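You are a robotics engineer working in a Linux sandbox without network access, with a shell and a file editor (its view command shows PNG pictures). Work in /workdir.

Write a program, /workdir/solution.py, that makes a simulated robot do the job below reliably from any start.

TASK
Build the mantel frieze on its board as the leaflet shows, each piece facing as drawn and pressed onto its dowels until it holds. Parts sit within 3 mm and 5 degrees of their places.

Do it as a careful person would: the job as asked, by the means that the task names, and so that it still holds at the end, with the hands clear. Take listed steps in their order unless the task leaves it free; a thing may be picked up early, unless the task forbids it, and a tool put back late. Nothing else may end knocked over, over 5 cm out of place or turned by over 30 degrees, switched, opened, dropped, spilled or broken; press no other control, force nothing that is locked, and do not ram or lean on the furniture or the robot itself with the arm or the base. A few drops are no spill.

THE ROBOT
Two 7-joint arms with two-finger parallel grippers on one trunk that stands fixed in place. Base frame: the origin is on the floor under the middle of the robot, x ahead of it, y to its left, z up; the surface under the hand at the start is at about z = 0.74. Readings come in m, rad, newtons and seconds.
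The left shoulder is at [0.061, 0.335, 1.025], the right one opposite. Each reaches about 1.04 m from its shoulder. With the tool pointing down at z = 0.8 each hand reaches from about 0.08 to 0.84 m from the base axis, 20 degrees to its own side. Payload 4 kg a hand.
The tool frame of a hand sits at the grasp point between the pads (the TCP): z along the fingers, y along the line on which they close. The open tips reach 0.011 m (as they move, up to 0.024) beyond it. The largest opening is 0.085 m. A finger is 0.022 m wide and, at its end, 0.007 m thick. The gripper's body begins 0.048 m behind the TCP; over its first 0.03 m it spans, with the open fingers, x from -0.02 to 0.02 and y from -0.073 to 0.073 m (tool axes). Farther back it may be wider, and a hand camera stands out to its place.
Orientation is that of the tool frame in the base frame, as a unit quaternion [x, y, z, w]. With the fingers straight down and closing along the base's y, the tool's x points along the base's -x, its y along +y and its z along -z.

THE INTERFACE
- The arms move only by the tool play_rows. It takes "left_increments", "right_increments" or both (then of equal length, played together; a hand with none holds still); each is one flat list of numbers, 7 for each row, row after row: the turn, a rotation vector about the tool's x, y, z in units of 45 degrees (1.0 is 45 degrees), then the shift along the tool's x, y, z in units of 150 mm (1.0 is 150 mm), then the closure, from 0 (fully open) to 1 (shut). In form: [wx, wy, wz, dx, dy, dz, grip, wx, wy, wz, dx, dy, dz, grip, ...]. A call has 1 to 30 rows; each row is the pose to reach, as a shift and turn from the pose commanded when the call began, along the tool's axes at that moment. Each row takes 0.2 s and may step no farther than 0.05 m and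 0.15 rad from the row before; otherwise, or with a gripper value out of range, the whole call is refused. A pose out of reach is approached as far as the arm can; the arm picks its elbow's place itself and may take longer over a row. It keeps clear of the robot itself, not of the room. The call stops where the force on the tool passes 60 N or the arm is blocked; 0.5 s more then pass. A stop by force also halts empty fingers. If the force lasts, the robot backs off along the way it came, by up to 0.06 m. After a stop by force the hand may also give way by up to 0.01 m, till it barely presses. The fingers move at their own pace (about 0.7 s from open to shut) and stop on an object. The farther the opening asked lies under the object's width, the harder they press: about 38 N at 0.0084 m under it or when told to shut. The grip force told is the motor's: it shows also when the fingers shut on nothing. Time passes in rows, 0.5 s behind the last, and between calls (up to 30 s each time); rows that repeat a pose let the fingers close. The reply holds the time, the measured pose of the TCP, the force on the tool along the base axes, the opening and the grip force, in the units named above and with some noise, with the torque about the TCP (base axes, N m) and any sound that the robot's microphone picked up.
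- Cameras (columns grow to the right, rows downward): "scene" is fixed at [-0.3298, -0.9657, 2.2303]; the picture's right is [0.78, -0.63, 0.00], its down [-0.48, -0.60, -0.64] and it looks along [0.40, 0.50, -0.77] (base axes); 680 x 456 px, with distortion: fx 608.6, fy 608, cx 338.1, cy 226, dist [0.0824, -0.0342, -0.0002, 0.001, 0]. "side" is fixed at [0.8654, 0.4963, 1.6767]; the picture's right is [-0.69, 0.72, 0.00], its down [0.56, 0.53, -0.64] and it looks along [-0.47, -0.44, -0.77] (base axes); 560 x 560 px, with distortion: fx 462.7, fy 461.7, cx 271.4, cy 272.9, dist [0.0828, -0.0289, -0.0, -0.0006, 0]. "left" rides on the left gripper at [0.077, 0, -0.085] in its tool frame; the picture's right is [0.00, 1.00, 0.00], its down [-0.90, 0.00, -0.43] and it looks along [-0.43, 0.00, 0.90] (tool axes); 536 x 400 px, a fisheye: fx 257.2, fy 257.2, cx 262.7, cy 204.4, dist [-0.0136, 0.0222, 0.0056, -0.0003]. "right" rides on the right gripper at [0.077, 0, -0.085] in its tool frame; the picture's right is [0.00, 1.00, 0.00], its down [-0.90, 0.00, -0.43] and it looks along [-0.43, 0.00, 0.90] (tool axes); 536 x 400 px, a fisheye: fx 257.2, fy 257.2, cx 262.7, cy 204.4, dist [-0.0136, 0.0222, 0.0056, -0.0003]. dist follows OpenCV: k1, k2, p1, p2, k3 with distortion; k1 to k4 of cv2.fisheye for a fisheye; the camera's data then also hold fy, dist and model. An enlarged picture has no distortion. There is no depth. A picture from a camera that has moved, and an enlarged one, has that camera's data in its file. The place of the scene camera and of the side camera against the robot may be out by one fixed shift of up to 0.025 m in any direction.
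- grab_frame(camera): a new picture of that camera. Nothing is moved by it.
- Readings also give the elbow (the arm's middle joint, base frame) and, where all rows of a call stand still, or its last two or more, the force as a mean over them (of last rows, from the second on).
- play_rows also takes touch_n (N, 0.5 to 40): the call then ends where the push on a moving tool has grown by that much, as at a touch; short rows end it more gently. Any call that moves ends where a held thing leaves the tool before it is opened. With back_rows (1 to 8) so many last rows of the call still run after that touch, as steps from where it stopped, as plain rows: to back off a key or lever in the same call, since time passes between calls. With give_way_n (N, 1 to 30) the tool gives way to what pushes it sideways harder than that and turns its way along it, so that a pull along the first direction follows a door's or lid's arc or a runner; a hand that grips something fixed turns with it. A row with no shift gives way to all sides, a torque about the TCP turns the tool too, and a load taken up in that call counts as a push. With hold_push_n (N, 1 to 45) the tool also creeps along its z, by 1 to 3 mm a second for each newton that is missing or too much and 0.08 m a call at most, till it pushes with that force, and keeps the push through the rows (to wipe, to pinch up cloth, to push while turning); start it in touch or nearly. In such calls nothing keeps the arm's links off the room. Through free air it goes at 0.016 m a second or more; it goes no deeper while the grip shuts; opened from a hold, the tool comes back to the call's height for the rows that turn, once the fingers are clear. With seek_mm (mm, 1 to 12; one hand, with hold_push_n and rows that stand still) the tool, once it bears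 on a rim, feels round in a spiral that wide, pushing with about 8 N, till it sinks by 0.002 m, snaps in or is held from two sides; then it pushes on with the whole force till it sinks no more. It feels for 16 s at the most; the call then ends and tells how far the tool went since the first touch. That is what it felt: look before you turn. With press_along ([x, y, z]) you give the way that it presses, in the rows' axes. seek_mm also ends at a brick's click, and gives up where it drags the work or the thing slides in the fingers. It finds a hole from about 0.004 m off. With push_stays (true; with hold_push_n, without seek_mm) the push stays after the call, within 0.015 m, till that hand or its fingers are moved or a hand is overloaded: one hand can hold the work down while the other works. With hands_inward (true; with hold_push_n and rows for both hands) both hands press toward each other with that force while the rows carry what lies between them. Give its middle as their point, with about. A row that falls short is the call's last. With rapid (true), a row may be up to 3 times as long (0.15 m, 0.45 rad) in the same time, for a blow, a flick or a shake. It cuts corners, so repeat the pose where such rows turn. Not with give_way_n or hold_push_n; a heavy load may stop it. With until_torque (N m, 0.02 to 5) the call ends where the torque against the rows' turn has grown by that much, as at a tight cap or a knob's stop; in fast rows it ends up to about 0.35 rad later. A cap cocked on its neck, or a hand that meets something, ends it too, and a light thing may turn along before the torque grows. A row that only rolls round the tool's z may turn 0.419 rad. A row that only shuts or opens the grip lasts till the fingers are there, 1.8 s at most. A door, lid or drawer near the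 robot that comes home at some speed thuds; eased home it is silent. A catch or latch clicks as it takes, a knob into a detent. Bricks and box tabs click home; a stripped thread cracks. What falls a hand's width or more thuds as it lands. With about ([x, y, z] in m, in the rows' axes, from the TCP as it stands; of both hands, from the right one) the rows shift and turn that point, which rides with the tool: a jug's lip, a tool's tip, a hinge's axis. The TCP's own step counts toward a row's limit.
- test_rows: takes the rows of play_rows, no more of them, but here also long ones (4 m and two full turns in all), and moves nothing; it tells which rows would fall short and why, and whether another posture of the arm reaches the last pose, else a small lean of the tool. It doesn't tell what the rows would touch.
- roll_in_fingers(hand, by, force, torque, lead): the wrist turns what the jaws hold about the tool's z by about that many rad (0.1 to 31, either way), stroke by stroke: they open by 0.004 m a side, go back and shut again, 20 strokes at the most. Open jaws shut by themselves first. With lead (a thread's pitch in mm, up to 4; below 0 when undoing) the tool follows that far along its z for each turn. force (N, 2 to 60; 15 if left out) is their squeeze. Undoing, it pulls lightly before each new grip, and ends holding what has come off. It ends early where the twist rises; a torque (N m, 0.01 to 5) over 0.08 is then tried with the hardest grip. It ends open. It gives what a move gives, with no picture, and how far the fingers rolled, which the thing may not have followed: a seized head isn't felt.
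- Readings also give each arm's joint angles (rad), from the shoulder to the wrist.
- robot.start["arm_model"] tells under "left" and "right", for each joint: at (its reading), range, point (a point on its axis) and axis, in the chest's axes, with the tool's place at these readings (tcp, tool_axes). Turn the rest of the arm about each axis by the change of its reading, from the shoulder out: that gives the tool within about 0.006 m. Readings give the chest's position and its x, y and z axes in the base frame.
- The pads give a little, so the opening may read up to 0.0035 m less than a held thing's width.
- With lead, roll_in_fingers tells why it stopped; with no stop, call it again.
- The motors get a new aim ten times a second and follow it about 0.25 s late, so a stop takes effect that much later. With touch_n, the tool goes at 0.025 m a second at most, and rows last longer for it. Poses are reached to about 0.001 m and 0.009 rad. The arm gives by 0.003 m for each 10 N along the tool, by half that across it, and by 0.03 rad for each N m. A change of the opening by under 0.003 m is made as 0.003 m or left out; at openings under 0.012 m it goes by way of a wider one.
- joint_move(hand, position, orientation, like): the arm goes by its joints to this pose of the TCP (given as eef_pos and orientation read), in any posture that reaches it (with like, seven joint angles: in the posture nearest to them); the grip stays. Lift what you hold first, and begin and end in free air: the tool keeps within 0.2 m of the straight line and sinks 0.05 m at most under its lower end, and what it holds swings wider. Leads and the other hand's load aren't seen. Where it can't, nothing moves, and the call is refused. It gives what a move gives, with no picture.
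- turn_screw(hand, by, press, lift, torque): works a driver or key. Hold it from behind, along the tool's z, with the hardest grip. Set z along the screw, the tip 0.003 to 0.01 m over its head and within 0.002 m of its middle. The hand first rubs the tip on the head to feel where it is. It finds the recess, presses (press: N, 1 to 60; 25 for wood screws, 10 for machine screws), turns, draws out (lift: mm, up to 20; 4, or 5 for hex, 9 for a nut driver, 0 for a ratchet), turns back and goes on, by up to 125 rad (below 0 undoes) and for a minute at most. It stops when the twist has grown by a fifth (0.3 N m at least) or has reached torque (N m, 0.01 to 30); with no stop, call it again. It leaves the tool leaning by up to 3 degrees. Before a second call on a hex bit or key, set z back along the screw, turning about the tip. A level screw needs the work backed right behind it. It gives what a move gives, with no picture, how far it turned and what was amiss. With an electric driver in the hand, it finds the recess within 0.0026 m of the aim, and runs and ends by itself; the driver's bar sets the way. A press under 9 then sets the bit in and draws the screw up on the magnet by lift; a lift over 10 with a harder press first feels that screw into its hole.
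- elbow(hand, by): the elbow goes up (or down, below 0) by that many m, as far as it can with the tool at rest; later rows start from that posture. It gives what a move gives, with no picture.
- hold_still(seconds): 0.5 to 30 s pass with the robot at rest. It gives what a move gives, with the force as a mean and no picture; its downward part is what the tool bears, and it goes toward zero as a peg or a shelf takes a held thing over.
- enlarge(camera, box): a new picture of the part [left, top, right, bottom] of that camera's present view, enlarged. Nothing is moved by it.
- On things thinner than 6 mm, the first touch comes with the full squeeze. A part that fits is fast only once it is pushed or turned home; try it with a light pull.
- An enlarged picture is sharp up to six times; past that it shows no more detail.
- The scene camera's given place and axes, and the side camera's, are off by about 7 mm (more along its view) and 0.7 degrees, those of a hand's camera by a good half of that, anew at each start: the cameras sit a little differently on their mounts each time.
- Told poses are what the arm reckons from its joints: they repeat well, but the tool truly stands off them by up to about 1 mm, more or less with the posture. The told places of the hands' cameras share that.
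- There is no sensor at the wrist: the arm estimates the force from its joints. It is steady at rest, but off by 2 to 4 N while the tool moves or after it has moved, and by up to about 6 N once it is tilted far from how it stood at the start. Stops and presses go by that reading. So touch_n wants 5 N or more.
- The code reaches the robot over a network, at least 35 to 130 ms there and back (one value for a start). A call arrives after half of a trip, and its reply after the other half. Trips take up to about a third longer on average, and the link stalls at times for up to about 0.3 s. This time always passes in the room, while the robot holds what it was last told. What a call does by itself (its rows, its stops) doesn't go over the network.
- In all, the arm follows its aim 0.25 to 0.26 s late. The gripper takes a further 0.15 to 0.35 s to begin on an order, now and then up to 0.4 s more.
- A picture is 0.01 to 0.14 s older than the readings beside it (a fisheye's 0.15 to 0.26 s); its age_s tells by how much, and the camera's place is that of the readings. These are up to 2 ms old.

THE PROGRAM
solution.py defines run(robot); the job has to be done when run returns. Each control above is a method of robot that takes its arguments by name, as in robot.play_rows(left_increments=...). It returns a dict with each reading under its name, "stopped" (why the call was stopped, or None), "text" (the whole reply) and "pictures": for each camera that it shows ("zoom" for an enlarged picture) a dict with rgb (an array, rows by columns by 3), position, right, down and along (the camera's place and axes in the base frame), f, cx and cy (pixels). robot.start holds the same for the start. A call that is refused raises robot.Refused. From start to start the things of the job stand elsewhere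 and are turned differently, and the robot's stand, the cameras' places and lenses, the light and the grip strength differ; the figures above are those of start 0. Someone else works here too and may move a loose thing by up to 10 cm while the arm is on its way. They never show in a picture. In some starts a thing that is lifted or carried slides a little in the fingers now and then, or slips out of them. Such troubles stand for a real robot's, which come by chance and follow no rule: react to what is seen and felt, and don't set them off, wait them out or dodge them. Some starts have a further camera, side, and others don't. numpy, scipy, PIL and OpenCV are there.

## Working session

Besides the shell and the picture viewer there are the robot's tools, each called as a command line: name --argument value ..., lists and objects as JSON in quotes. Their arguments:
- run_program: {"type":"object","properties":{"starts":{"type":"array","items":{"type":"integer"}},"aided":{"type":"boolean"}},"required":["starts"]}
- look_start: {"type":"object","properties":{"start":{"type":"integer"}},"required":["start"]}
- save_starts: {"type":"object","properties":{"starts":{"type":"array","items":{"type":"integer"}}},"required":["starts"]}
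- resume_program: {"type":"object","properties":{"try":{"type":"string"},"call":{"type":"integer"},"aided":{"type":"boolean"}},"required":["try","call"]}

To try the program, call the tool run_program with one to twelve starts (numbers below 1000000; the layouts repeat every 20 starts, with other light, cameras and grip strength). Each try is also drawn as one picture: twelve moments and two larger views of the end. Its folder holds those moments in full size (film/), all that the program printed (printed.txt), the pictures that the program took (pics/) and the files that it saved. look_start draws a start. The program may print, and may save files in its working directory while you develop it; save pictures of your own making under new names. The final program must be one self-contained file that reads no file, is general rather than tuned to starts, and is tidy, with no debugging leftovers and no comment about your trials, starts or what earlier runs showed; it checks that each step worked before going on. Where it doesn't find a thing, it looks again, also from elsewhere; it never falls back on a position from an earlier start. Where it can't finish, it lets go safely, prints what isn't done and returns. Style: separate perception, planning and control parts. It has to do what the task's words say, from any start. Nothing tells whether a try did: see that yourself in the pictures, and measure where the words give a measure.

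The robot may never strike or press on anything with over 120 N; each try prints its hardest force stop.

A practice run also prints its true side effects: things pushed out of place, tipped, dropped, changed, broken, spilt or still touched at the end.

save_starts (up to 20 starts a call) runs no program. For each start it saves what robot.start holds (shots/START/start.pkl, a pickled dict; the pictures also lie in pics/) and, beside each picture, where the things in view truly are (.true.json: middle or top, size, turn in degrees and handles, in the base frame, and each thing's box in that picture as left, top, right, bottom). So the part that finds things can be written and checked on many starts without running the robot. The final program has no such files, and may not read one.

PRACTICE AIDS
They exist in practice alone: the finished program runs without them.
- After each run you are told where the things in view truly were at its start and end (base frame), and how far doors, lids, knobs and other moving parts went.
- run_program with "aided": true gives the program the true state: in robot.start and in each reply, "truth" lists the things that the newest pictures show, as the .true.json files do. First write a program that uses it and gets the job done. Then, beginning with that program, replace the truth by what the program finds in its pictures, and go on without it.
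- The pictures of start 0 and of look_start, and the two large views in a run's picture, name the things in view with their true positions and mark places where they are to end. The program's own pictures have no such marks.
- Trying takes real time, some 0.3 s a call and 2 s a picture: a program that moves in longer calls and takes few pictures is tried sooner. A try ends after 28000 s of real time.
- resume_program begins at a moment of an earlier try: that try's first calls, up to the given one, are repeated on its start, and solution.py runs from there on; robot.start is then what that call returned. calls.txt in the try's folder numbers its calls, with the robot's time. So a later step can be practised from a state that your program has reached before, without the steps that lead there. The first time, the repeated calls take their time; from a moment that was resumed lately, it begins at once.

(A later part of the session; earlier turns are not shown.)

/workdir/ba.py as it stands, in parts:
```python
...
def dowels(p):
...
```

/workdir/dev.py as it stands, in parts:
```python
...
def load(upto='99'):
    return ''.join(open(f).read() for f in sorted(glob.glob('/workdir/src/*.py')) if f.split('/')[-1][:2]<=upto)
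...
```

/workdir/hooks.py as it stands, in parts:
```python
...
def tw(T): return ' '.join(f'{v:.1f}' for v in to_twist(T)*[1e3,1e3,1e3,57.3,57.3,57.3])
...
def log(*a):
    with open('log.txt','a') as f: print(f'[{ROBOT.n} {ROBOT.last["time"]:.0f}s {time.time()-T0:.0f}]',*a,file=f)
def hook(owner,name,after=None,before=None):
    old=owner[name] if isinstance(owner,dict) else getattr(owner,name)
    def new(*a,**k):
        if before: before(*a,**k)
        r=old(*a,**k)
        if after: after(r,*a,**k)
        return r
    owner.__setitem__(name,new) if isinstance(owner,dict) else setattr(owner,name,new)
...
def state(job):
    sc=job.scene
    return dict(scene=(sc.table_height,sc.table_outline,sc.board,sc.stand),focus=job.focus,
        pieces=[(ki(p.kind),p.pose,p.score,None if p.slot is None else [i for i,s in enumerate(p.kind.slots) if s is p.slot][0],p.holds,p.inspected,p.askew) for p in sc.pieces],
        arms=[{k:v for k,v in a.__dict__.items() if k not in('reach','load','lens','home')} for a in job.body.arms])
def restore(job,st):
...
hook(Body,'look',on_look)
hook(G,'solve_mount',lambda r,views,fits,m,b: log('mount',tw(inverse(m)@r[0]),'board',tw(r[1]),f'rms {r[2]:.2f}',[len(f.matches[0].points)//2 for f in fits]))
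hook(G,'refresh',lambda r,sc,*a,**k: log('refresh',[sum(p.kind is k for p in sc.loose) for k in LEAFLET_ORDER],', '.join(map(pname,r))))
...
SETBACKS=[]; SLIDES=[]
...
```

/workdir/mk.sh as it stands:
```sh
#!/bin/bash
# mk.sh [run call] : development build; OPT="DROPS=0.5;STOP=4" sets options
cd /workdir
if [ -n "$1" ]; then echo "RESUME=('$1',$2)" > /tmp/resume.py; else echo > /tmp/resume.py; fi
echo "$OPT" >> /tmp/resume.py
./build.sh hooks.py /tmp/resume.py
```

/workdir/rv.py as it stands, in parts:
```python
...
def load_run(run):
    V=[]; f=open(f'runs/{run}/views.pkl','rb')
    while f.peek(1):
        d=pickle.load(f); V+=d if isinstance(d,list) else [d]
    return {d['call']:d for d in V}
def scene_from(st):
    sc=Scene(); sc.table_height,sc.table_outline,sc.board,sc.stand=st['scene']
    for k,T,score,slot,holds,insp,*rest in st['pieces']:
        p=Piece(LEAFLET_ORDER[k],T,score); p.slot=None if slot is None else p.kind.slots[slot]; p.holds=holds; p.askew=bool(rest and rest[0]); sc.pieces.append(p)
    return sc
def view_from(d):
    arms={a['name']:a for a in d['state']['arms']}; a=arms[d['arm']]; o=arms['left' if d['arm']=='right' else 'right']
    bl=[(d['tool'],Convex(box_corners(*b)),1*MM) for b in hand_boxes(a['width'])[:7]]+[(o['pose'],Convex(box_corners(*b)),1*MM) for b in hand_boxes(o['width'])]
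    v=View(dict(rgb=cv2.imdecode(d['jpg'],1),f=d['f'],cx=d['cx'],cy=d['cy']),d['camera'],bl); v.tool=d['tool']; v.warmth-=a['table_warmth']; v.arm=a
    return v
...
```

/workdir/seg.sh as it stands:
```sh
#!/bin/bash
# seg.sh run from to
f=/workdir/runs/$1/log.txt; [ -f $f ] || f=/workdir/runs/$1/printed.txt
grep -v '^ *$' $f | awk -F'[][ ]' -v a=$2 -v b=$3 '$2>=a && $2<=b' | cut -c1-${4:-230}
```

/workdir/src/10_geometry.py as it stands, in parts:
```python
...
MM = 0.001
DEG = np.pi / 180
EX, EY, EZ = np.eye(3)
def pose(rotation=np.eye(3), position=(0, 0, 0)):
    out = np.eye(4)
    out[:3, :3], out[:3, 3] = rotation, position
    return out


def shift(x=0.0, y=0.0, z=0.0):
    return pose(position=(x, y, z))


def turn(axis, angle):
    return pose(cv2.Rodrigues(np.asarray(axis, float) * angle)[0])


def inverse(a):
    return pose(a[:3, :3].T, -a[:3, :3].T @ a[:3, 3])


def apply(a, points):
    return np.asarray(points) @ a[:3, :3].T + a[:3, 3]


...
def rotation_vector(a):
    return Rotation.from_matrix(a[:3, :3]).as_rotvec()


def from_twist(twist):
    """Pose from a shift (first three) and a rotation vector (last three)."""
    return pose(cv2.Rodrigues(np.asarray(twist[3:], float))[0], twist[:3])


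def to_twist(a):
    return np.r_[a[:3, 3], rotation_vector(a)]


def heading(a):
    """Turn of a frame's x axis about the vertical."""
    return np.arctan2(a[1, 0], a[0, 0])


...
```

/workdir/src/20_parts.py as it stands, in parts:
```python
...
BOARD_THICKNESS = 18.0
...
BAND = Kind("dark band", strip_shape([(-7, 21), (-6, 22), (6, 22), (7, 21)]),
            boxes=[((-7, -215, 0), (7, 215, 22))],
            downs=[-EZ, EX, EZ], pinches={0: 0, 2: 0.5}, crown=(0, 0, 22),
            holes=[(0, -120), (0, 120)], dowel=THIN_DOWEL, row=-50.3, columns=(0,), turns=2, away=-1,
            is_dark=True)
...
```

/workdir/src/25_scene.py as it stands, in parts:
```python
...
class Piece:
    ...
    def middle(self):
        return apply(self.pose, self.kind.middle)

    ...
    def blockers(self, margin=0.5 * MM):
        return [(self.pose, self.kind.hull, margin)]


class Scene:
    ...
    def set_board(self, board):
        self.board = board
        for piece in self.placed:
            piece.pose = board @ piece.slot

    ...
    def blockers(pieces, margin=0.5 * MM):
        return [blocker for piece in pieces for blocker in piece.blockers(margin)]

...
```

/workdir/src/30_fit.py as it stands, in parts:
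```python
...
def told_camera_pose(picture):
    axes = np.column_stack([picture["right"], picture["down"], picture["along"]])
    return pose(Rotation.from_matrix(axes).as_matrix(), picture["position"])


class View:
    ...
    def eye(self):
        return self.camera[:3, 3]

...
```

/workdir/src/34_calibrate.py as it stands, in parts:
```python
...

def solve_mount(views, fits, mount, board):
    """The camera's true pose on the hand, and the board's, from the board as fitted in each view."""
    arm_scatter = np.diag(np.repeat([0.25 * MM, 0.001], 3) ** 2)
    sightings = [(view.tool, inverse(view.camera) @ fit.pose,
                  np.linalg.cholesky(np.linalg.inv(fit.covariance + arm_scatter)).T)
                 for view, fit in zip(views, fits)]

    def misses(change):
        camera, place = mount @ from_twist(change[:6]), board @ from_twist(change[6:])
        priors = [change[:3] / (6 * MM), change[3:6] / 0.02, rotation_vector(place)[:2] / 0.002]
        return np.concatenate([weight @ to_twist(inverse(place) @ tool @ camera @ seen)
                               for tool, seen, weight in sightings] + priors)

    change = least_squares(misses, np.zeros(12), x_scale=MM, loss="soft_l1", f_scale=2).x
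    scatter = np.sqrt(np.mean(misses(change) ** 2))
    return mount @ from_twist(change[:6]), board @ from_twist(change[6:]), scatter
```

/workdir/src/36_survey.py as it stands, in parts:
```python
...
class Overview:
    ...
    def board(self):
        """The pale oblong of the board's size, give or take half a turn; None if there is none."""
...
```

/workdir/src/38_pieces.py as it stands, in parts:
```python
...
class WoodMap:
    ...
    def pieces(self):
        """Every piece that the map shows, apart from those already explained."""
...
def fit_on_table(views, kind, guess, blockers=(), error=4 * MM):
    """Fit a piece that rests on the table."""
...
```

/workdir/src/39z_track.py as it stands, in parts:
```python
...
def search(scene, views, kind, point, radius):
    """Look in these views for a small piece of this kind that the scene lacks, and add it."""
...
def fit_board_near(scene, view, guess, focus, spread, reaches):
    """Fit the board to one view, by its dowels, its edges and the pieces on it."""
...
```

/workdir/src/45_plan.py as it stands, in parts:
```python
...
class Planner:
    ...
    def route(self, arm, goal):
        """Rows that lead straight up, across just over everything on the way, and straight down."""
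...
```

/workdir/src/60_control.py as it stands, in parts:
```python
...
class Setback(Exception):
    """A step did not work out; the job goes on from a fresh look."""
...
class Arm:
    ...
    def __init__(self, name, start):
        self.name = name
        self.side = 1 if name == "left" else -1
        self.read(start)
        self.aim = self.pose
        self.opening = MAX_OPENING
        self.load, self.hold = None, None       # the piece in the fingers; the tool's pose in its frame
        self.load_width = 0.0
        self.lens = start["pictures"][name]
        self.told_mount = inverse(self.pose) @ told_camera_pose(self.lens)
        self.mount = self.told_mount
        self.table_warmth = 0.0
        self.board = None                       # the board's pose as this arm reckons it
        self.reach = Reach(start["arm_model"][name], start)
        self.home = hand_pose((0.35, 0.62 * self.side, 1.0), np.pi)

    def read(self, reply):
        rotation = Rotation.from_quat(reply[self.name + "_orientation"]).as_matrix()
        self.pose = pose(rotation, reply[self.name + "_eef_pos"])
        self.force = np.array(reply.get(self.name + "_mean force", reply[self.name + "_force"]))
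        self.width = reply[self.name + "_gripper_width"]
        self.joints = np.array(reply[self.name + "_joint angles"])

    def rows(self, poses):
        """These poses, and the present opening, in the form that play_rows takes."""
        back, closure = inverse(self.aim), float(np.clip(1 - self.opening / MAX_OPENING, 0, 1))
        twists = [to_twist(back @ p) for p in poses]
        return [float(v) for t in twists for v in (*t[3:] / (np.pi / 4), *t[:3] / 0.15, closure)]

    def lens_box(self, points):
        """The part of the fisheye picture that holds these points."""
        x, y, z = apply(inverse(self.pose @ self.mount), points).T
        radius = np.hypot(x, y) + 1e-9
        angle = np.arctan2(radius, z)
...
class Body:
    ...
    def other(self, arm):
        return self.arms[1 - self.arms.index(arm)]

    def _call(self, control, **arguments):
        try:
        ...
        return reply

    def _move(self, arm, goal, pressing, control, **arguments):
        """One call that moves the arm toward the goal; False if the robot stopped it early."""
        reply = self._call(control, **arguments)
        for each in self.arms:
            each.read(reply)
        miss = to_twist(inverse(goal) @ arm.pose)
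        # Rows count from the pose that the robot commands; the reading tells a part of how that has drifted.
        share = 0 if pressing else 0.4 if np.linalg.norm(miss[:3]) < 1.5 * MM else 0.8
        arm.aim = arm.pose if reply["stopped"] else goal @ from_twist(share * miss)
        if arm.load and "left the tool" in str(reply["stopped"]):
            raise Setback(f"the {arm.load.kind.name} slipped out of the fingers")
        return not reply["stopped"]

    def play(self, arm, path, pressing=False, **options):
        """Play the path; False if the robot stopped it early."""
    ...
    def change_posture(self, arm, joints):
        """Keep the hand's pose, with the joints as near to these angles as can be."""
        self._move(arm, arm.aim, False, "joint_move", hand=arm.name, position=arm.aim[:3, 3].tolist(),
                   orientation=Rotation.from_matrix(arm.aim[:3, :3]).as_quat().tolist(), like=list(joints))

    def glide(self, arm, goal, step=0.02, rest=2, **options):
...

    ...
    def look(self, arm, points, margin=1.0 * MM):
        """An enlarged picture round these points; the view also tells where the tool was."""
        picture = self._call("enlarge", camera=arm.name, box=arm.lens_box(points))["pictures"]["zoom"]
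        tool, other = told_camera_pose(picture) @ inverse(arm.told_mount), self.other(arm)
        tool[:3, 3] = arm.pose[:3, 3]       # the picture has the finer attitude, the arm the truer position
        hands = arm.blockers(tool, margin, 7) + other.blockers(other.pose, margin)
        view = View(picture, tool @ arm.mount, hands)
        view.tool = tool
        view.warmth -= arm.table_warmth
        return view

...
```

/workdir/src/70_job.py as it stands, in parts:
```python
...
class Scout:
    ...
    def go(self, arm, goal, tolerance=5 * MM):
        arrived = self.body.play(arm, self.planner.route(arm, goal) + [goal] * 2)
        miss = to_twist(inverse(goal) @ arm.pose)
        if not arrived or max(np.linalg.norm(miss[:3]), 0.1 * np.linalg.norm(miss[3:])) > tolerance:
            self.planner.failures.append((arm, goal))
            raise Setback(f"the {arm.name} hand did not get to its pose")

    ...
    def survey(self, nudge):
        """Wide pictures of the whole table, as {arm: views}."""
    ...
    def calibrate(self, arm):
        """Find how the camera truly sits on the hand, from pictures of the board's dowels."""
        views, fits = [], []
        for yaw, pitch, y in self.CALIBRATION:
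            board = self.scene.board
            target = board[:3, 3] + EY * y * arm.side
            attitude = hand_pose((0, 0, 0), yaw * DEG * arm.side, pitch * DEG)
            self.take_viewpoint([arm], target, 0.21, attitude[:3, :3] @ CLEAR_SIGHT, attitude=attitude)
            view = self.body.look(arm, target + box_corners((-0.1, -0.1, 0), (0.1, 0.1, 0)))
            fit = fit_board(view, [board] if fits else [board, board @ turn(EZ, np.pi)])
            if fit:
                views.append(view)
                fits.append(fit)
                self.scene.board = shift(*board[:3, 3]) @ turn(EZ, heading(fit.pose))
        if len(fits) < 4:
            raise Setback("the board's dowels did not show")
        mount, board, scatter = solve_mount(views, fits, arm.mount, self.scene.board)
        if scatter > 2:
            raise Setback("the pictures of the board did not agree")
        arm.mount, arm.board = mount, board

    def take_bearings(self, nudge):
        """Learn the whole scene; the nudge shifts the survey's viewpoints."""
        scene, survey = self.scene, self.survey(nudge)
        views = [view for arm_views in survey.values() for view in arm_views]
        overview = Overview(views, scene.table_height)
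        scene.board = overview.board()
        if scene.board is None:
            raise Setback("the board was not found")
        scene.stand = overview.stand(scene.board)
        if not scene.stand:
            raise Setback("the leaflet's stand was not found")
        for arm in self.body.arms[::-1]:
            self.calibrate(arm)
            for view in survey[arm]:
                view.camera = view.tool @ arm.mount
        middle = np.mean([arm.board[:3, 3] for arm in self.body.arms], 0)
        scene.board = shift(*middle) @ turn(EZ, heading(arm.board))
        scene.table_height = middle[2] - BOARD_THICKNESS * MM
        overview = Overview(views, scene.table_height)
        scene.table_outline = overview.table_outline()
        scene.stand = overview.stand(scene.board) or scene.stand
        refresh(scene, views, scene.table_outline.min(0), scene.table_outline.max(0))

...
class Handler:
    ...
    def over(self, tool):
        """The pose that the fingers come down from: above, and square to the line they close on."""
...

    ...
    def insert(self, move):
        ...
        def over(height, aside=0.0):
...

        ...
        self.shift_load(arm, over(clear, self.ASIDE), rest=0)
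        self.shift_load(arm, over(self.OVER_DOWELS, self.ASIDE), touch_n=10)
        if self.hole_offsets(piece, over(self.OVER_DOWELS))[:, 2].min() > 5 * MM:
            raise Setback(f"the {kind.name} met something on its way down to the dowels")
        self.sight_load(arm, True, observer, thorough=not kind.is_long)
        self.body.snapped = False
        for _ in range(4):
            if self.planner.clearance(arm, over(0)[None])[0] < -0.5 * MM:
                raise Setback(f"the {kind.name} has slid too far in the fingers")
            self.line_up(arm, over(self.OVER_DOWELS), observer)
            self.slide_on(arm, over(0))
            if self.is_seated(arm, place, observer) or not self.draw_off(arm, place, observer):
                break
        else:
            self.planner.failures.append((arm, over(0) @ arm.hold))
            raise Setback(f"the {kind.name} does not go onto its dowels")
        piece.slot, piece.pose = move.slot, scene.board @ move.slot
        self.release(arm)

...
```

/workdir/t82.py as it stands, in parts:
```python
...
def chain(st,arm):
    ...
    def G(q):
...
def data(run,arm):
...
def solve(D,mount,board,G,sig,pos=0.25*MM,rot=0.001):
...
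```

```bash
cd /workdir && cat > t83.py <<'EOF'
from t82 import *
run='057_start174'; R=load_run(run); st=pickle.load(open(f'runs/{run}/start.pkl','rb')); G=chain(st,'left'); D,mount,board=data(run,'left')
sc0=scene_from(R[315]['state']); strips=[p for p in sc0.pieces if p.kind.is_long]
for sig in (0.3,):
    r,ev=solve(D,mount,board,G,sig*DEG,0.25*MM,0.001); x=r.x; m=mount@from_twist(x[:6]); B=board@from_twist(x[6:12]); print((x[12:]/DEG).round(2),tw(B))
    Br=R[310]['state']['arms'][1]['board']; Br=shift(*Br[:3,3])@turn(EZ,heading(Br))
    for c in (65,108,183,215,286,315,318,330,333,341,371,578,691):
        d=R[c]; v=view_from(d); q=v.arm['joints']; E=G(q+x[12:])@inverse(G(q)); v.camera=E@v.tool@m; v.blockers=[(E@a,b,mm) for a,b,mm in v.blockers[:7]]
        sc=scene_from(d['state']); sc.set_board(B); focus=apply(v.camera,(0,0,0.17))
        if c in(315,318,330,333):
            f=max((fit_on_table([v],BAND,shift(a*MM,b*MM)@[p for p in strips if p.kind is BAND][0].pose,[],3*MM) for a in(-3,0,3) for b in(-4,0,4,8,12)),key=lambda f:f.support); print(c,'band',f'{f.support:.2f}',tw(f.pose)); continue
        f=fit_board_near(sc,v,B,focus,[.003]*3+[.004]*3,(12,7,4,3))
        print(c,f.matches[0].found,f.matches[0].expected,f'{f.support:.2f}',tw(shift(*-focus)@f.pose@inverse(B)@shift(*focus)),'bias',tw(shift(*-v.tool[:3,3])@E@shift(*v.tool[:3,3])))
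EOF
python3 t83.py; ./seg.sh 057_start168 400 480 170 | grep -v "release\|refresh\|checkpoint\|! stopped\|board rise\|profile" | cut -c1-175 | head -40; cat /dev/null
```

```text
[ 0.   -0.4   0.47  0.16 -0.21 -0.37 -0.04] 609.6 1.8 759.2 -0.0 -0.0 0.1
65 5 5 0.94 0.1 -0.1 0.1 -0.0 0.1 -0.1 bias 2.2 0.4 2.5 -0.1 -0.5 0.1
108 5 5 0.79 0.1 -0.1 0.2 -0.1 0.2 -0.2 bias 2.3 2.5 2.4 0.1 -0.5 0.4
183 5 5 0.91 0.1 -0.3 0.3 0.1 -0.0 0.0 bias 3.1 -0.0 4.1 -0.2 -0.6 0.1
215 8 8 0.84 -0.0 -1.0 0.1 -0.1 0.1 -0.1 bias 3.5 2.5 3.5 -0.1 -0.7 0.5
286 6 6 0.65 0.3 -0.9 0.2 0.1 0.1 -0.0 bias 4.2 1.2 4.1 -0.2 -0.6 0.4
315 band 0.46 366.6 3.9 741.2 0.1 0.0 -1.6
318 band 0.72 365.9 11.8 741.1 0.1 -0.0 -2.1
330 band 0.86 366.8 11.2 741.5 0.1 0.0 -2.0
333 band 0.71 366.0 11.9 741.1 0.0 -0.0 -2.1
341 0 0 0.77 0.1 -1.6 0.1 0.1 0.2 -0.1 bias 4.5 1.3 4.9 -0.3 -0.8 0.5
371 0 0 0.83 0.3 -1.4 0.4 -0.0 0.0 -0.1 bias 4.2 1.7 4.1 -0.2 -0.7 0.5
578 7 7 0.76 0.5 -1.1 0.3 -0.2 0.0 -0.2 bias 1.6 5.2 1.4 0.6 -0.3 0.7
691 7 7 0.77 0.4 -1.1 0.7 -0.1 -0.0 -0.1 bias 1.6 5.2 1.3 0.6 -0.3 0.7
[401 760s 618]   picked w47.9 [ 1.5 -1.7  3.8]
[404 765s 623]   held 0.66 slide 0.1 -0.2 0.3 -0.1 -0.7 0.4 | at -0.5 0.2 35.5 0.1 -0.6 -0.7 |  B -0.8 -1.0 -0.3 0.1 -0.0 0.2
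[407 769s 627]   held 0.58 slide 0.2 0.1 -0.2 0.2 -0.2 0.1 | at -1.3 -0.3 10.2 0.1 -0.2 0.1 |  B -2.3 -0.8 -0.3 0.0 -0.0 -0.1
[412 777s 633]   slide STUCK  791.2:-2,-5,10 791.3:-0,-2,7 791.2:-0,-3,7
[413 777s 634]   held 0.64 slide -0.7 0.1 0.8 0.0 0.0 0.0 | at 0.0 0.6 7.0 0.0 -0.3 0.1 |  B -1.6 -0.9 -0.4 0.1 0.0 -0.2
[415 779s 636]   held 0.61 slide 0.7 -0.1 -0.9 -0.0 0.2 -0.1 | at -0.4 0.6 10.2 0.1 -0.1 0.1 |  B -2.2 -1.1 -0.1 0.0 0.0 -0.1
[420 788s 642]   slide STUCK  791.3:0,-5,8 791.3:1,-3,7 791.3:1,-3,8
[421 788s 643]   held 0.63 slide -0.6 0.0 0.8 0.0 -0.2 -0.0 | at 0.6 0.1 7.0 -0.1 -0.1 -0.3 |  B -1.3 -0.8 -0.4 0.1 0.0 -0.2
[423 789s 645]   held 0.58 slide 0.9 -0.1 -1.3 0.0 0.4 -0.0 | at -1.0 -0.5 10.1 -0.2 0.4 -0.3 |  B -1.9 -0.6 -0.2 0.0 -0.0 -0.1
[428 798s 651]   slide STUCK  791.1:-1,-4,15 789.6:5,-0,10 789.5:2,-2,10
[429 798s 652]   held 0.63 slide 0.2 0.0 -0.5 0.0 0.5 -0.1 | at 1.5 0.3 6.4 -0.1 0.1 0.1 |  B -2.3 -0.5 -0.4 0.1 0.0 -0.2
[431 799s 654]   held 0.58 slide 0.7 0.1 -1.0 0.1 0.1 -0.0 | at -2.6 0.1 10.1 -0.4 0.4 0.1 |  B -0.9 -0.3 -0.5 0.1 0.0 -0.1
[431 799s 654] SETBACK the toothed strip has slid too far in the fingers [0.0, 47.9]
[445 826s 676] MOVE toothed strip right w48 tilt 30/30 to [0.593 0.28  0.758] slot q [-0.105  0.915 -0.286]
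[447 832s 678] track True 0.77 0.6 -0.4 0.3 -0.0 -0.1 0.0
[451 838s 681]   picked w47.9 [ 2.  -1.6  1. ]
[454 844s 687]   held 0.69 slide -0.4 -0.2 -0.4 -0.2 -0.6 0.3 | at -1.8 0.4 35.4 0.2 -0.6 -0.5 |  B -1.4 -0.6 -0.6 0.1 -0.0 0.2
[457 847s 691]   held 0.57 slide 0.6 -0.0 -0.7 0.1 -0.1 -0.1 | at -1.9 0.0 10.3 -0.3 0.1 0.3 |  B -3.3 -0.5 -0.3 -0.0 -0.0 -0.1
[462 856s 697]   slide STUCK  790.5:0,-3,11 790.5:1,-2,8 790.4:2,-0,8
[463 856s 699]   held 0.65 slide -0.6 0.1 0.8 0.1 -0.4 0.0 | at -0.5 0.7 7.3 -0.2 -0.5 0.1 |  B -1.5 -0.7 -0.5 0.0 0.0 -0.0
[465 858s 701]   held 0.58 slide 0.7 0.0 -1.1 -0.0 0.5 -0.1 | at -1.0 0.4 9.4 -0.3 0.2 0.2 |  B -2.9 -0.6 -0.1 0.0 -0.0 -0.1
[470 866s 708]   slide STUCK  790.4:1,-4,15 790.4:2,-3,13 790.5:1,-2,12
[471 866s 709]   held 0.65 slide -0.7 0.0 1.1 -0.0 -0.4 0.1 | at 0.5 0.7 7.5 -0.1 -0.3 -0.1 |  B -1.9 -0.4 -0.5 0.1 0.0 -0.2
[473 868s 711]   held 0.57 slide 1.0 0.0 -1.4 0.0 0.6 -0.0 | at -1.4 -0.1 9.3 -0.1 0.4 -0.2 |  B -2.6 -0.5 -0.2 0.0 0.0 -0.1
[476 872s 715]   slide   783.5:3,-2,7
[477 872s 716]   held 0.71 slide -0.2 -0.1 0.4 0.0 -0.7 -0.1 | at 0.4 0.1 1.3 -0.2 -1.1 -0.2 |  B -1.4 -0.4 -0.7 -0.0 0.0 0.0
```

```bash
cd /workdir && cp -r src src_bak9 && cat src/00_head.py && python3 - <<'EOF'
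p='src/34_calibrate.py'; s=open(p).read()
s=s[:s.index('def solve_mount')]+'''class Linkage:
    """An arm's chain of joints, in the base frame."""

    def __init__(self, model, start):
        axes, origin = np.array(start["chest axes"]), np.array(start["chest position"])
        self.points, self.axes = np.array(model["point"]) @ axes + origin, np.array(model["axis"]) @ axes
        self.readings = np.array(model["at"])

    def _motion(self, joints):
        motion = np.eye(4)
        for point, axis, angle in zip(self.points, self.axes, joints - self.readings):
            motion = motion @ shift(*point) @ turn(axis, angle) @ shift(*-point)
        return motion

    def bias(self, joints, offsets):
        """What takes the hand's told pose to its true one, if the joints read short by these offsets."""
        return self._motion(joints + offsets) @ inverse(self._motion(joints))


class Calibration:
    """The camera's true pose on the hand, the board's pose and the joints' offsets, which are of the order
    of the play, from the board as fitted in each view."""

    ARM_SCATTER = np.diag(np.repeat([0.25 * MM, 0.001], 3) ** 2)

    def __init__(self, views, fits, linkage, mount, board, play):
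        sightings = [(view, inverse(view.camera) @ fit.pose,
                      np.linalg.cholesky(np.linalg.inv(fit.covariance + self.ARM_SCATTER)).T)
                     for view, fit in zip(views, fits)]

        def unpack(change):
            return mount @ from_twist(change[:6]), board @ from_twist(change[6:12]), play * change[12:]

        def misses(change):
            camera, place, offsets = unpack(change)
            gaps = [weight @ to_twist(inverse(place) @ linkage.bias(view.joints, offsets) @ view.tool
                                      @ camera @ seen) for view, seen, weight in sightings]
            priors = [change[:3] / (6 * MM), change[3:6] / 0.02, rotation_vector(place)[:2] / 0.002]
            return np.concatenate([*gaps, *priors, change[12:]])

        best = least_squares(misses, np.zeros(19), x_scale=[MM] * 12 + [1] * 7, loss="soft_l1", f_scale=2)
        self.mount, self.board, self.offsets = unpack(best.x)
        self.scatter = np.sqrt(np.mean(best.fun[:-7] ** 2))


def calibration_from(views, fits, linkage, mount, board):
    """The joints' readings are doubted only if the pictures clearly call for it."""
    plain, doubting = (Calibration(views, fits, linkage, mount, board, play) for play in (0, 0.3 * DEG))
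    return doubting if plain.scatter > max(0.8, 1.4 * doubting.scatter) else plain


'''
open(p,'w').write(s)

p='src/60_control.py'; s=open(p).read()
s=s.replace('''        self.side = 1 if name == "left" else -1
        self.read(start)
''','''        self.side = 1 if name == "left" else -1
        self.linkage = Linkage(start["arm_model"][name], start)
        self.offsets = np.zeros(7)              # by which the joints are known to read short
        self.read(start)
''')
s=s.replace('''        self.pose = pose(rotation, reply[self.name + "_eef_pos"])
        self.force = np.array(reply.get(self.name + "_mean force", reply[self.name + "_force"]))
        self.width = reply[self.name + "_gripper_width"]
        self.joints = np.array(reply[self.name + "_joint angles"])
''','''        self.joints = np.array(reply[self.name + "_joint angles"])
        self.bias = self.linkage.bias(self.joints, self.offsets)
        self.pose = self.bias @ pose(rotation, reply[self.name + "_eef_pos"])
        self.force = np.array(reply.get(self.name + "_mean force", reply[self.name + "_force"]))
        self.width = reply[self.name + "_gripper_width"]

    def adopt(self, calibration):
        self.mount, self.board = calibration.mount, calibration.board
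        self.offsets = self.offsets + calibration.offsets
        change = self.linkage.bias(self.joints, calibration.offsets)
        self.bias, self.pose, self.aim = change @ self.bias, change @ self.pose, change @ self.aim
''')
s=s.replace('''        reply = self._call(control, **arguments)
        for each in self.arms:
            each.read(reply)
        miss = ''','''        reply, told_goal = self._call(control, **arguments), inverse(arm.bias) @ goal
        for each in self.arms:
            each.read(reply)
        goal = arm.bias @ told_goal
        miss = ''')
s=s.replace('''        self._move(arm, arm.aim, False, "joint_move", hand=arm.name, position=arm.aim[:3, 3].tolist(),
                   orientation=Rotation.from_matrix(arm.aim[:3, :3]).as_quat().tolist(), like=list(joints))
''','''        told = inverse(arm.bias) @ arm.aim
        self._move(arm, arm.aim, False, "joint_move", hand=arm.name, position=told[:3, 3].tolist(),
                   orientation=Rotation.from_matrix(told[:3, :3]).as_quat().tolist(), like=list(joints))
''')
s=s.replace('''        tool, other = told_camera_pose(picture) @ inverse(arm.told_mount), self.other(arm)
''','''        tool, other = arm.bias @ told_camera_pose(picture) @ inverse(arm.told_mount), self.other(arm)
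''')
s=s.replace('''        view.tool = tool
''','''        view.tool, view.joints = tool, arm.joints
''')
s=s.replace('''the view also tells where the tool was."""''','''the view also tells how the arm stood."""''')
open(p,'w').write(s)

p='src/70_job.py'; s=open(p).read()
s=s.replace('''        arrived = self.body.play(arm, self.planner.route(arm, goal) + [goal] * 2)
''','''        arrived = self.body.play(arm, self.planner.route(arm, goal) + [goal] * 2)
        if arrived and arm.offsets.any():       # the hand's bias has changed with the posture
            arrived = self.body.glide(arm, goal)
''')
s=s.replace('''        mount, board, scatter = solve_mount(views, fits, arm.mount, self.scene.board)
        if scatter > 2:
            raise Setback("the pictures of the board did not agree")
        arm.mount, arm.board = mount, board
''','''        calibration = calibration_from(views, fits, arm.linkage, arm.mount, self.scene.board)
        if calibration.scatter > 2:
            raise Setback("the pictures of the board did not agree")
        arm.adopt(calibration)
''')
s=s.replace('''        """Find how the camera truly sits on the hand, from pictures of the board's dowels."""''','''        """Find how the hand and its camera truly stand, from pictures of the board's dowels."""''')
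s=s.replace('''        scene.table_height = middle[2] - BOARD_THICKNESS * MM
''','''        scene.table_height = middle[2] - BOARD_THICKNESS * MM
        if any(arm.offsets.any() for arm in self.body.arms):
            views = [view for arm_views in self.survey(nudge).values() for view in arm_views]
''')
s=s.replace('''                raise Setback(f"the {kind.name} has slid too far in the fingers")
''','''                raise Setback(f"the {kind.name} has slid too far in the fingers")
''')
open(p,'w').write(s)

s=open('hooks.py').read()
old=[l for l in s.split('\n') if l.startswith("hook(G,'solve_mount'")][0]
s=s.replace(old,"hook(G,'calibration_from',lambda r,views,fits,l,m,b: (log('mount',tw(inverse(m)@r.mount),'board',tw(r.board),f'rms {r.scatter:.2f}',[len(f.matches[0].points)//2 for f in fits],(r.offsets/DEG).round(2)),r.offsets.any() and SETBACKS.append('offsets')))")
s=s.replace("if k not in('reach','load','lens','home')","if k not in('reach','load','lens','home','linkage')")
open('hooks.py','w').write(s)
EOF
awk 'length>110' src/*.py; grep -n "def turn" -A3 src/10_geometry.py | head -5; grep -n "def inverse" -A3 src/10_geometry.py; grep -n "def pose" -A5 src/10_geometry.py; grep -n "def from_twist" -A8 src/10_geometry.py;  grep -n "def rotation_vector" -A3 src/10_geometry.py
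```

```text
"""Builds the mantel frieze on its board.

The hand cameras survey the table and are calibrated on the board's dowels.  Then, in the
leaflet's order, each piece is identified from close by, picked up (by way of a new grip or the
other hand if need be), sighted over its dowels, slid onto them and pressed until it snaps home.
After a setback the hands are emptied, the piece is looked for, and the work goes on.  A last
look checks every piece against its place.

Parts: geometry; the kit and the scene; perception; planning; control; the job.
"""

import itertools

import cv2
import numpy as np
from numpy.lib.stride_tricks import sliding_window_view
from scipy.optimize import least_squares
from scipy.spatial import ConvexHull
from scipy.spatial.transform import Rotation


20:def turn(axis, angle):
21-    return pose(cv2.Rodrigues(np.asarray(axis, float) * angle)[0])
22-
23-
--
24:def inverse(a):
25-    return pose(a[:3, :3].T, -a[:3, :3].T @ a[:3, 3])
26-
27-
10:def pose(rotation=np.eye(3), position=(0, 0, 0)):
11-    out = np.eye(4)
12-    out[:3, :3], out[:3, 3] = rotation, position
13-    return out
14-
15-
40:def from_twist(twist):
41-    """Pose from a shift (first three) and a rotation vector (last three)."""
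42-    return pose(cv2.Rodrigues(np.asarray(twist[3:], float))[0], twist[:3])
43-
44-
45-def to_twist(a):
46-    return np.r_[a[:3, 3], rotation_vector(a)]
47-
48-
36:def rotation_vector(a):
37-    return Rotation.from_matrix(a[:3, :3]).as_rotvec()
38-
39-
```

```bash
cd /workdir && python3 - <<'EOF'
p='src/70_job.py'; s=open(p).read()
s=s.replace('''                raise Setback(f"the {kind.name} has slid too far in the fingers")
''','''                self.planner.failures.append((arm, over(0) @ arm.hold))
                raise Setback(f"the {kind.name} has slid too far in the fingers")
''')
open(p,'w').write(s)
EOF
OPT="PATIENCE=8;STOP=13" ./mk.sh; cat > t84.py <<'EOF'
from rv import *
import re
for run in sys.argv[1:]:
    run=run.split('/')[-1]; R=load_run(run); n=0; mx=0
    C=[]
    for l in open(f'runs/{run}/log.txt'):
        m=re.search(r'\[(\d+).*held.* B ',l)
        if m and l.count(' B ')==2: C.append((int(m[1]),True))
        elif m and l.count(' B ')==1: C.append((int(m[1]),False))
    for c,obs in C[::2]:
        d=R[c]; v=view_from(d); sc=scene_from(d['state']); i=[x for x in d['load'] if x is not None][0]; p=sc.pieces[i]
        focus=p.middle + p.pose[:3, 1] * 0.19 * np.sign(p.pose[1, 1] * v.arm['side']) if obs else p.middle
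        spread = np.array([1.2 * MM, 1.2 * MM, 0.4 * MM, 0.0015, 0.0015, 0.003]); g=v.arm['board']
        f=fit_board_near(sc,v,g,focus,spread,(7,4,3)); m=f.matches[0]; n+=1
        if m.found<m.expected/2 or f.support<0.5:
            w=fit_board_near(sc,v,g,focus,3*spread,(24,12,7,4,3)); t=lambda f: tw(shift(*-focus)@f.pose@inverse(g)@shift(*focus))
            print(run,c,obs,p.kind.name[:4],f'{m.found}/{m.expected} {f.support:.2f}',t(f),'| wide',f'{w.matches[0].found}/{w.matches[0].expected} {w.support:.2f}',t(w),flush=True)
    print(run,n,flush=True)
EOF
timeout 200 python3 t84.py runs/057_start174 runs/057_start168 runs/057_start170 runs/052_start138 runs/053_start139 runs/053_start142 runs/057_start163
```

```text
057_start174 293 False rose 3/3 0.21 -1.4 -0.3 -1.4 -0.0 0.0 -0.3 | wide 3/3 0.63 -1.2 1.1 -2.5 0.2 0.4 -0.3
057_start174 582 True dark 0/7 0.33 -0.8 1.1 1.1 -0.0 -0.1 -0.1 | wide 1/7 0.29 -0.9 0.7 0.2 -0.1 -0.3 -0.7
057_start174 591 True dark 0/7 0.30 -0.7 1.1 0.9 0.0 -0.1 -0.0 | wide 0/7 0.27 -1.0 -0.7 -1.5 -0.3 -0.1 -0.6
057_start174 597 True dark 0/7 0.34 -0.8 1.1 1.2 -0.0 -0.1 -0.1 | wide 0/7 0.29 -1.0 -0.4 -1.3 -0.5 -0.1 -0.6
057_start174 606 True dark 0/7 0.34 -0.8 1.2 1.1 -0.0 -0.1 -0.1 | wide 0/7 0.29 -1.0 -0.2 -1.1 -0.4 -0.1 -0.6
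057_start174 615 True dark 0/7 0.29 -0.7 0.9 0.9 -0.0 -0.1 -0.0 | wide 0/7 0.26 -1.0 -0.6 -1.2 -0.1 -0.0 -0.6
057_start174 621 True dark 0/7 0.34 -0.8 1.1 1.1 -0.0 -0.1 -0.1 | wide 0/7 0.29 -1.0 0.0 -0.6 -0.3 -0.2 -0.6
057_start174 630 True dark 0/7 0.34 -0.8 1.1 1.1 -0.0 -0.1 -0.1 | wide 3/7 0.32 -1.4 0.1 -0.9 -0.3 -1.1 -0.6
057_start174 682 True dark 0/7 0.32 -0.6 1.0 1.2 -0.1 -0.1 -0.0 | wide 0/7 0.29 -0.8 0.2 -0.4 -0.4 -0.1 -0.6
057_start174 691 True dark 0/7 0.31 -0.5 1.0 1.2 -0.0 -0.1 -0.0 | wide 0/7 0.29 -0.9 0.2 -0.4 -0.2 -0.2 -0.6
057_start174 697 True dark 0/7 0.34 -0.7 1.2 1.3 -0.1 -0.1 -0.1 | wide 0/7 0.28 -1.0 -0.6 -1.4 -0.5 -0.1 -0.6
057_start174 706 True dark 0/7 0.34 -0.6 1.2 1.3 -0.1 -0.1 -0.1 | wide 0/7 0.30 -0.9 -0.4 -1.4 -0.6 -0.2 -0.6
057_start174 712 True dark 0/7 0.33 -0.6 1.1 1.3 -0.1 -0.1 -0.0 | wide 0/7 0.28 -0.9 0.1 -0.6 -0.4 -0.2 -0.6
057_start174 721 True dark 0/7 0.34 -0.6 1.3 1.3 -0.1 -0.1 -0.1 | wide 1/7 0.29 -1.0 0.4 -0.4 -0.3 -0.4 -0.6
057_start174 730 True dark 0/7 0.31 -0.6 1.1 1.1 -0.1 -0.1 -0.0 | wide 0/7 0.29 -0.9 0.1 -0.9 -0.4 -0.2 -0.6
057_start174 37
057_start168 404 False toot 0/2 0.71 -0.8 -1.0 -0.3 0.1 -0.0 0.2 | wide 0/2 0.73 -1.0 -1.3 -0.2 0.2 -0.1 0.4
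057_start168 454 False toot 0/2 0.72 -1.4 -0.6 -0.6 0.1 -0.0 0.2 | wide 0/2 0.73 -1.6 -1.0 -0.5 0.2 -0.1 0.5
057_start168 35
057_start170 174 False groo 5/5 0.18 0.6 0.0 -0.1 0.0 0.1 0.3 | wide 4/5 0.70 0.2 0.5 -0.7 -0.1 -0.5 0.4
057_start170 431 False toot 0/2 0.82 0.1 -0.7 0.4 -0.0 0.1 0.0 | wide 0/2 0.82 0.0 -0.6 0.6 -0.1 0.2 -0.0
057_start170 33
052_start138 594 False tall 1/3 0.81 1.0 -0.7 0.0 -0.0 0.0 -0.1 | wide 1/3 0.81 1.1 -0.6 -0.1 -0.0 0.1 -0.0
052_start138 29
053_start139 453 False toot 0/2 0.81 0.5 -0.7 -0.0 -0.0 0.0 0.0 | wide 0/2 0.81 0.6 -0.7 -0.0 -0.1 0.0 0.0
053_start139 627 False tall 1/3 0.74 0.6 -0.2 -0.1 -0.0 0.0 -0.0 | wide 1/3 0.74 0.7 -0.1 -0.2 -0.1 0.1 0.0
053_start139 663 False tall 1/3 0.75 0.8 -0.8 0.4 0.0 0.1 0.1 | wide 1/3 0.76 0.9 -0.8 0.4 0.1 0.1 0.1
053_start139 28
053_start142 503 False toot 0/2 0.78 0.1 -0.2 0.2 -0.0 0.1 0.0 | wide 0/2 0.77 0.0 -0.3 0.3 0.0 0.1 0.1
053_start142 804 False tall 1/3 0.77 0.9 -0.4 -0.2 0.0 0.0 0.0 | wide 1/3 0.78 1.0 -0.4 -0.4 -0.0 0.2 -0.0
053_start142 41
057_start163 379 False toot 0/2 0.79 0.2 -0.4 0.4 0.0 0.1 0.0 | wide 0/2 0.79 0.2 -0.4 0.6 -0.0 0.2 0.0
057_start163 29
```

```bash
cd /workdir && ls && wc -l src/*.py && cat src/34_calibrate.py
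```

```text
__pycache__
ba.py
ba2.py
build.sh
data
dev.py
dims.py
dims2.py
e1.py
e2.py
e3.py
e4.py
e5.py
e6.py
e7.py
e8.py
ed1.py
hooks.py
hv.py
mk.sh
mont.py
pics
pr.sh
runs
rv.py
seg.sh
shots
sol_021.py
solution.py
src
src_bak1
src_bak2
src_bak3
src_bak4
src_bak5
src_bak6
src_bak7
src_bak8
src_bak9
st.py
start0
sub.py
sv.py
t1.py
t10.py
t11.py
t12.py
t13.py
t14.py
t15.py
t16.py
t17.py
t18.py
t19.py
t2.py
t20.py
t21.py
t22.py
t23.py
t24.py
t25.py
t26.py
t27.py
t28.py
t29.py
t3.py
t30.py
t31.py
t32.py
t33.py
t34.py
t35.py
t36.py
t37.py
t38.py
t39.py
t4.py
t40.py
t41.py
t42.py
t43.py
t44.py
t45.py
t46.py
t47.py
t48.py
t49.py
t5.py
t50.py
t51.py
t52.py
t53.py
t54.py
t55.py
t56.py
t57.py
t58.py
t59.py
t6.py
t60.py
t61.py
t62.py
t7.py
t70.py
t71.py
t72.py
t73.py
t74.py
t75.py
t76.py
t77.py
t78.py
t79.py
t8.py
t80.py
t81.py
t82.py
t83.py
t84.py
t9.py
top.py
v
xl2.py
xl3.py
xlib.py
    21 src/00_head.py
   196 src/10_geometry.py
   207 src/20_parts.py
    99 src/25_scene.py
   134 src/30_fit.py
    80 src/32_board.py
    68 src/34_calibrate.py
   108 src/36_survey.py
   189 src/38_pieces.py
   210 src/39_fallen.py
   138 src/39z_track.py
   105 src/40_reach.py
   467 src/45_plan.py
   143 src/60_control.py
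   699 src/70_job.py
  2864 total
def fit_board(view, guesses):
    """Fit the bare board to one view, from guesses that may be 2 cm out; None if too few dowels agree."""
    def match(place, reach):
        found = [DowelMatches(view, place, 0.4 * reach)]
        if reach < 10:
            found.append(EdgeMatches(view, BOARD_OUTLINE, place, reach))
        return found

    fits = []
    for x, y, guess in itertools.product((0, -13 * MM, 13 * MM), (0, -13 * MM, 13 * MM), guesses):
        fits.append(Fit(match, guess @ shift(x, y), [0.006, 0.006, 0.005, 0.01, 0.01, 0.02], (24, 12, 5, 3)))
        if fits[-1].matches[0].found == fits[-1].matches[0].expected:
            break
    fit = max(fits, key=lambda fit: fit.matches[0].weights.sum())
    return fit if fit.matches[0].found >= max(6, 0.6 * fit.matches[0].expected) else None


class Linkage:
    """An arm's chain of joints, in the base frame."""

    def __init__(self, model, start):
        axes, origin = np.array(start["chest axes"]), np.array(start["chest position"])
        self.points, self.axes = np.array(model["point"]) @ axes + origin, np.array(model["axis"]) @ axes
        self.readings = np.array(model["at"])

    def _motion(self, joints):
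        motion = np.eye(4)
        for point, axis, angle in zip(self.points, self.axes, joints - self.readings):
            motion = motion @ shift(*point) @ turn(axis, angle) @ shift(*-point)
        return motion

    def bias(self, joints, offsets):
        """What takes the hand's told pose to its true one, if the joints read short by these offsets."""
        return self._motion(joints + offsets) @ inverse(self._motion(joints))


class Calibration:
    """The camera's true pose on the hand, the board's pose and the joints' offsets, which are of the order
    of the play, from the board as fitted in each view."""

    ARM_SCATTER = np.diag(np.repeat([0.25 * MM, 0.001], 3) ** 2)

    def __init__(self, views, fits, linkage, mount, board, play):
        sightings = [(view, inverse(view.camera) @ fit.pose,
                      np.linalg.cholesky(np.linalg.inv(fit.covariance + self.ARM_SCATTER)).T)
                     for view, fit in zip(views, fits)]

        def unpack(change):
            return mount @ from_twist(change[:6]), board @ from_twist(change[6:12]), play * change[12:]

        def misses(change):
            camera, place, offsets = unpack(change)
            gaps = [weight @ to_twist(inverse(place) @ linkage.bias(view.joints, offsets) @ view.tool
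                                      @ camera @ seen) for view, seen, weight in sightings]
            priors = [change[:3] / (6 * MM), change[3:6] / 0.02, rotation_vector(place)[:2] / 0.002]
            return np.concatenate([*gaps, *priors, change[12:]])

        best = least_squares(misses, np.zeros(19), x_scale=[MM] * 12 + [1] * 7, loss="soft_l1", f_scale=2)
        self.mount, self.board, self.offsets = unpack(best.x)
        self.scatter = np.sqrt(np.mean(best.fun[:-7] ** 2))


def calibration_from(views, fits, linkage, mount, board):
    """The joints' readings are doubted only if the pictures clearly call for it."""
    plain, doubting = (Calibration(views, fits, linkage, mount, board, play) for play in (0, 0.3 * DEG))
    return doubting if plain.scatter > max(0.8, 1.4 * doubting.scatter) else plain
```

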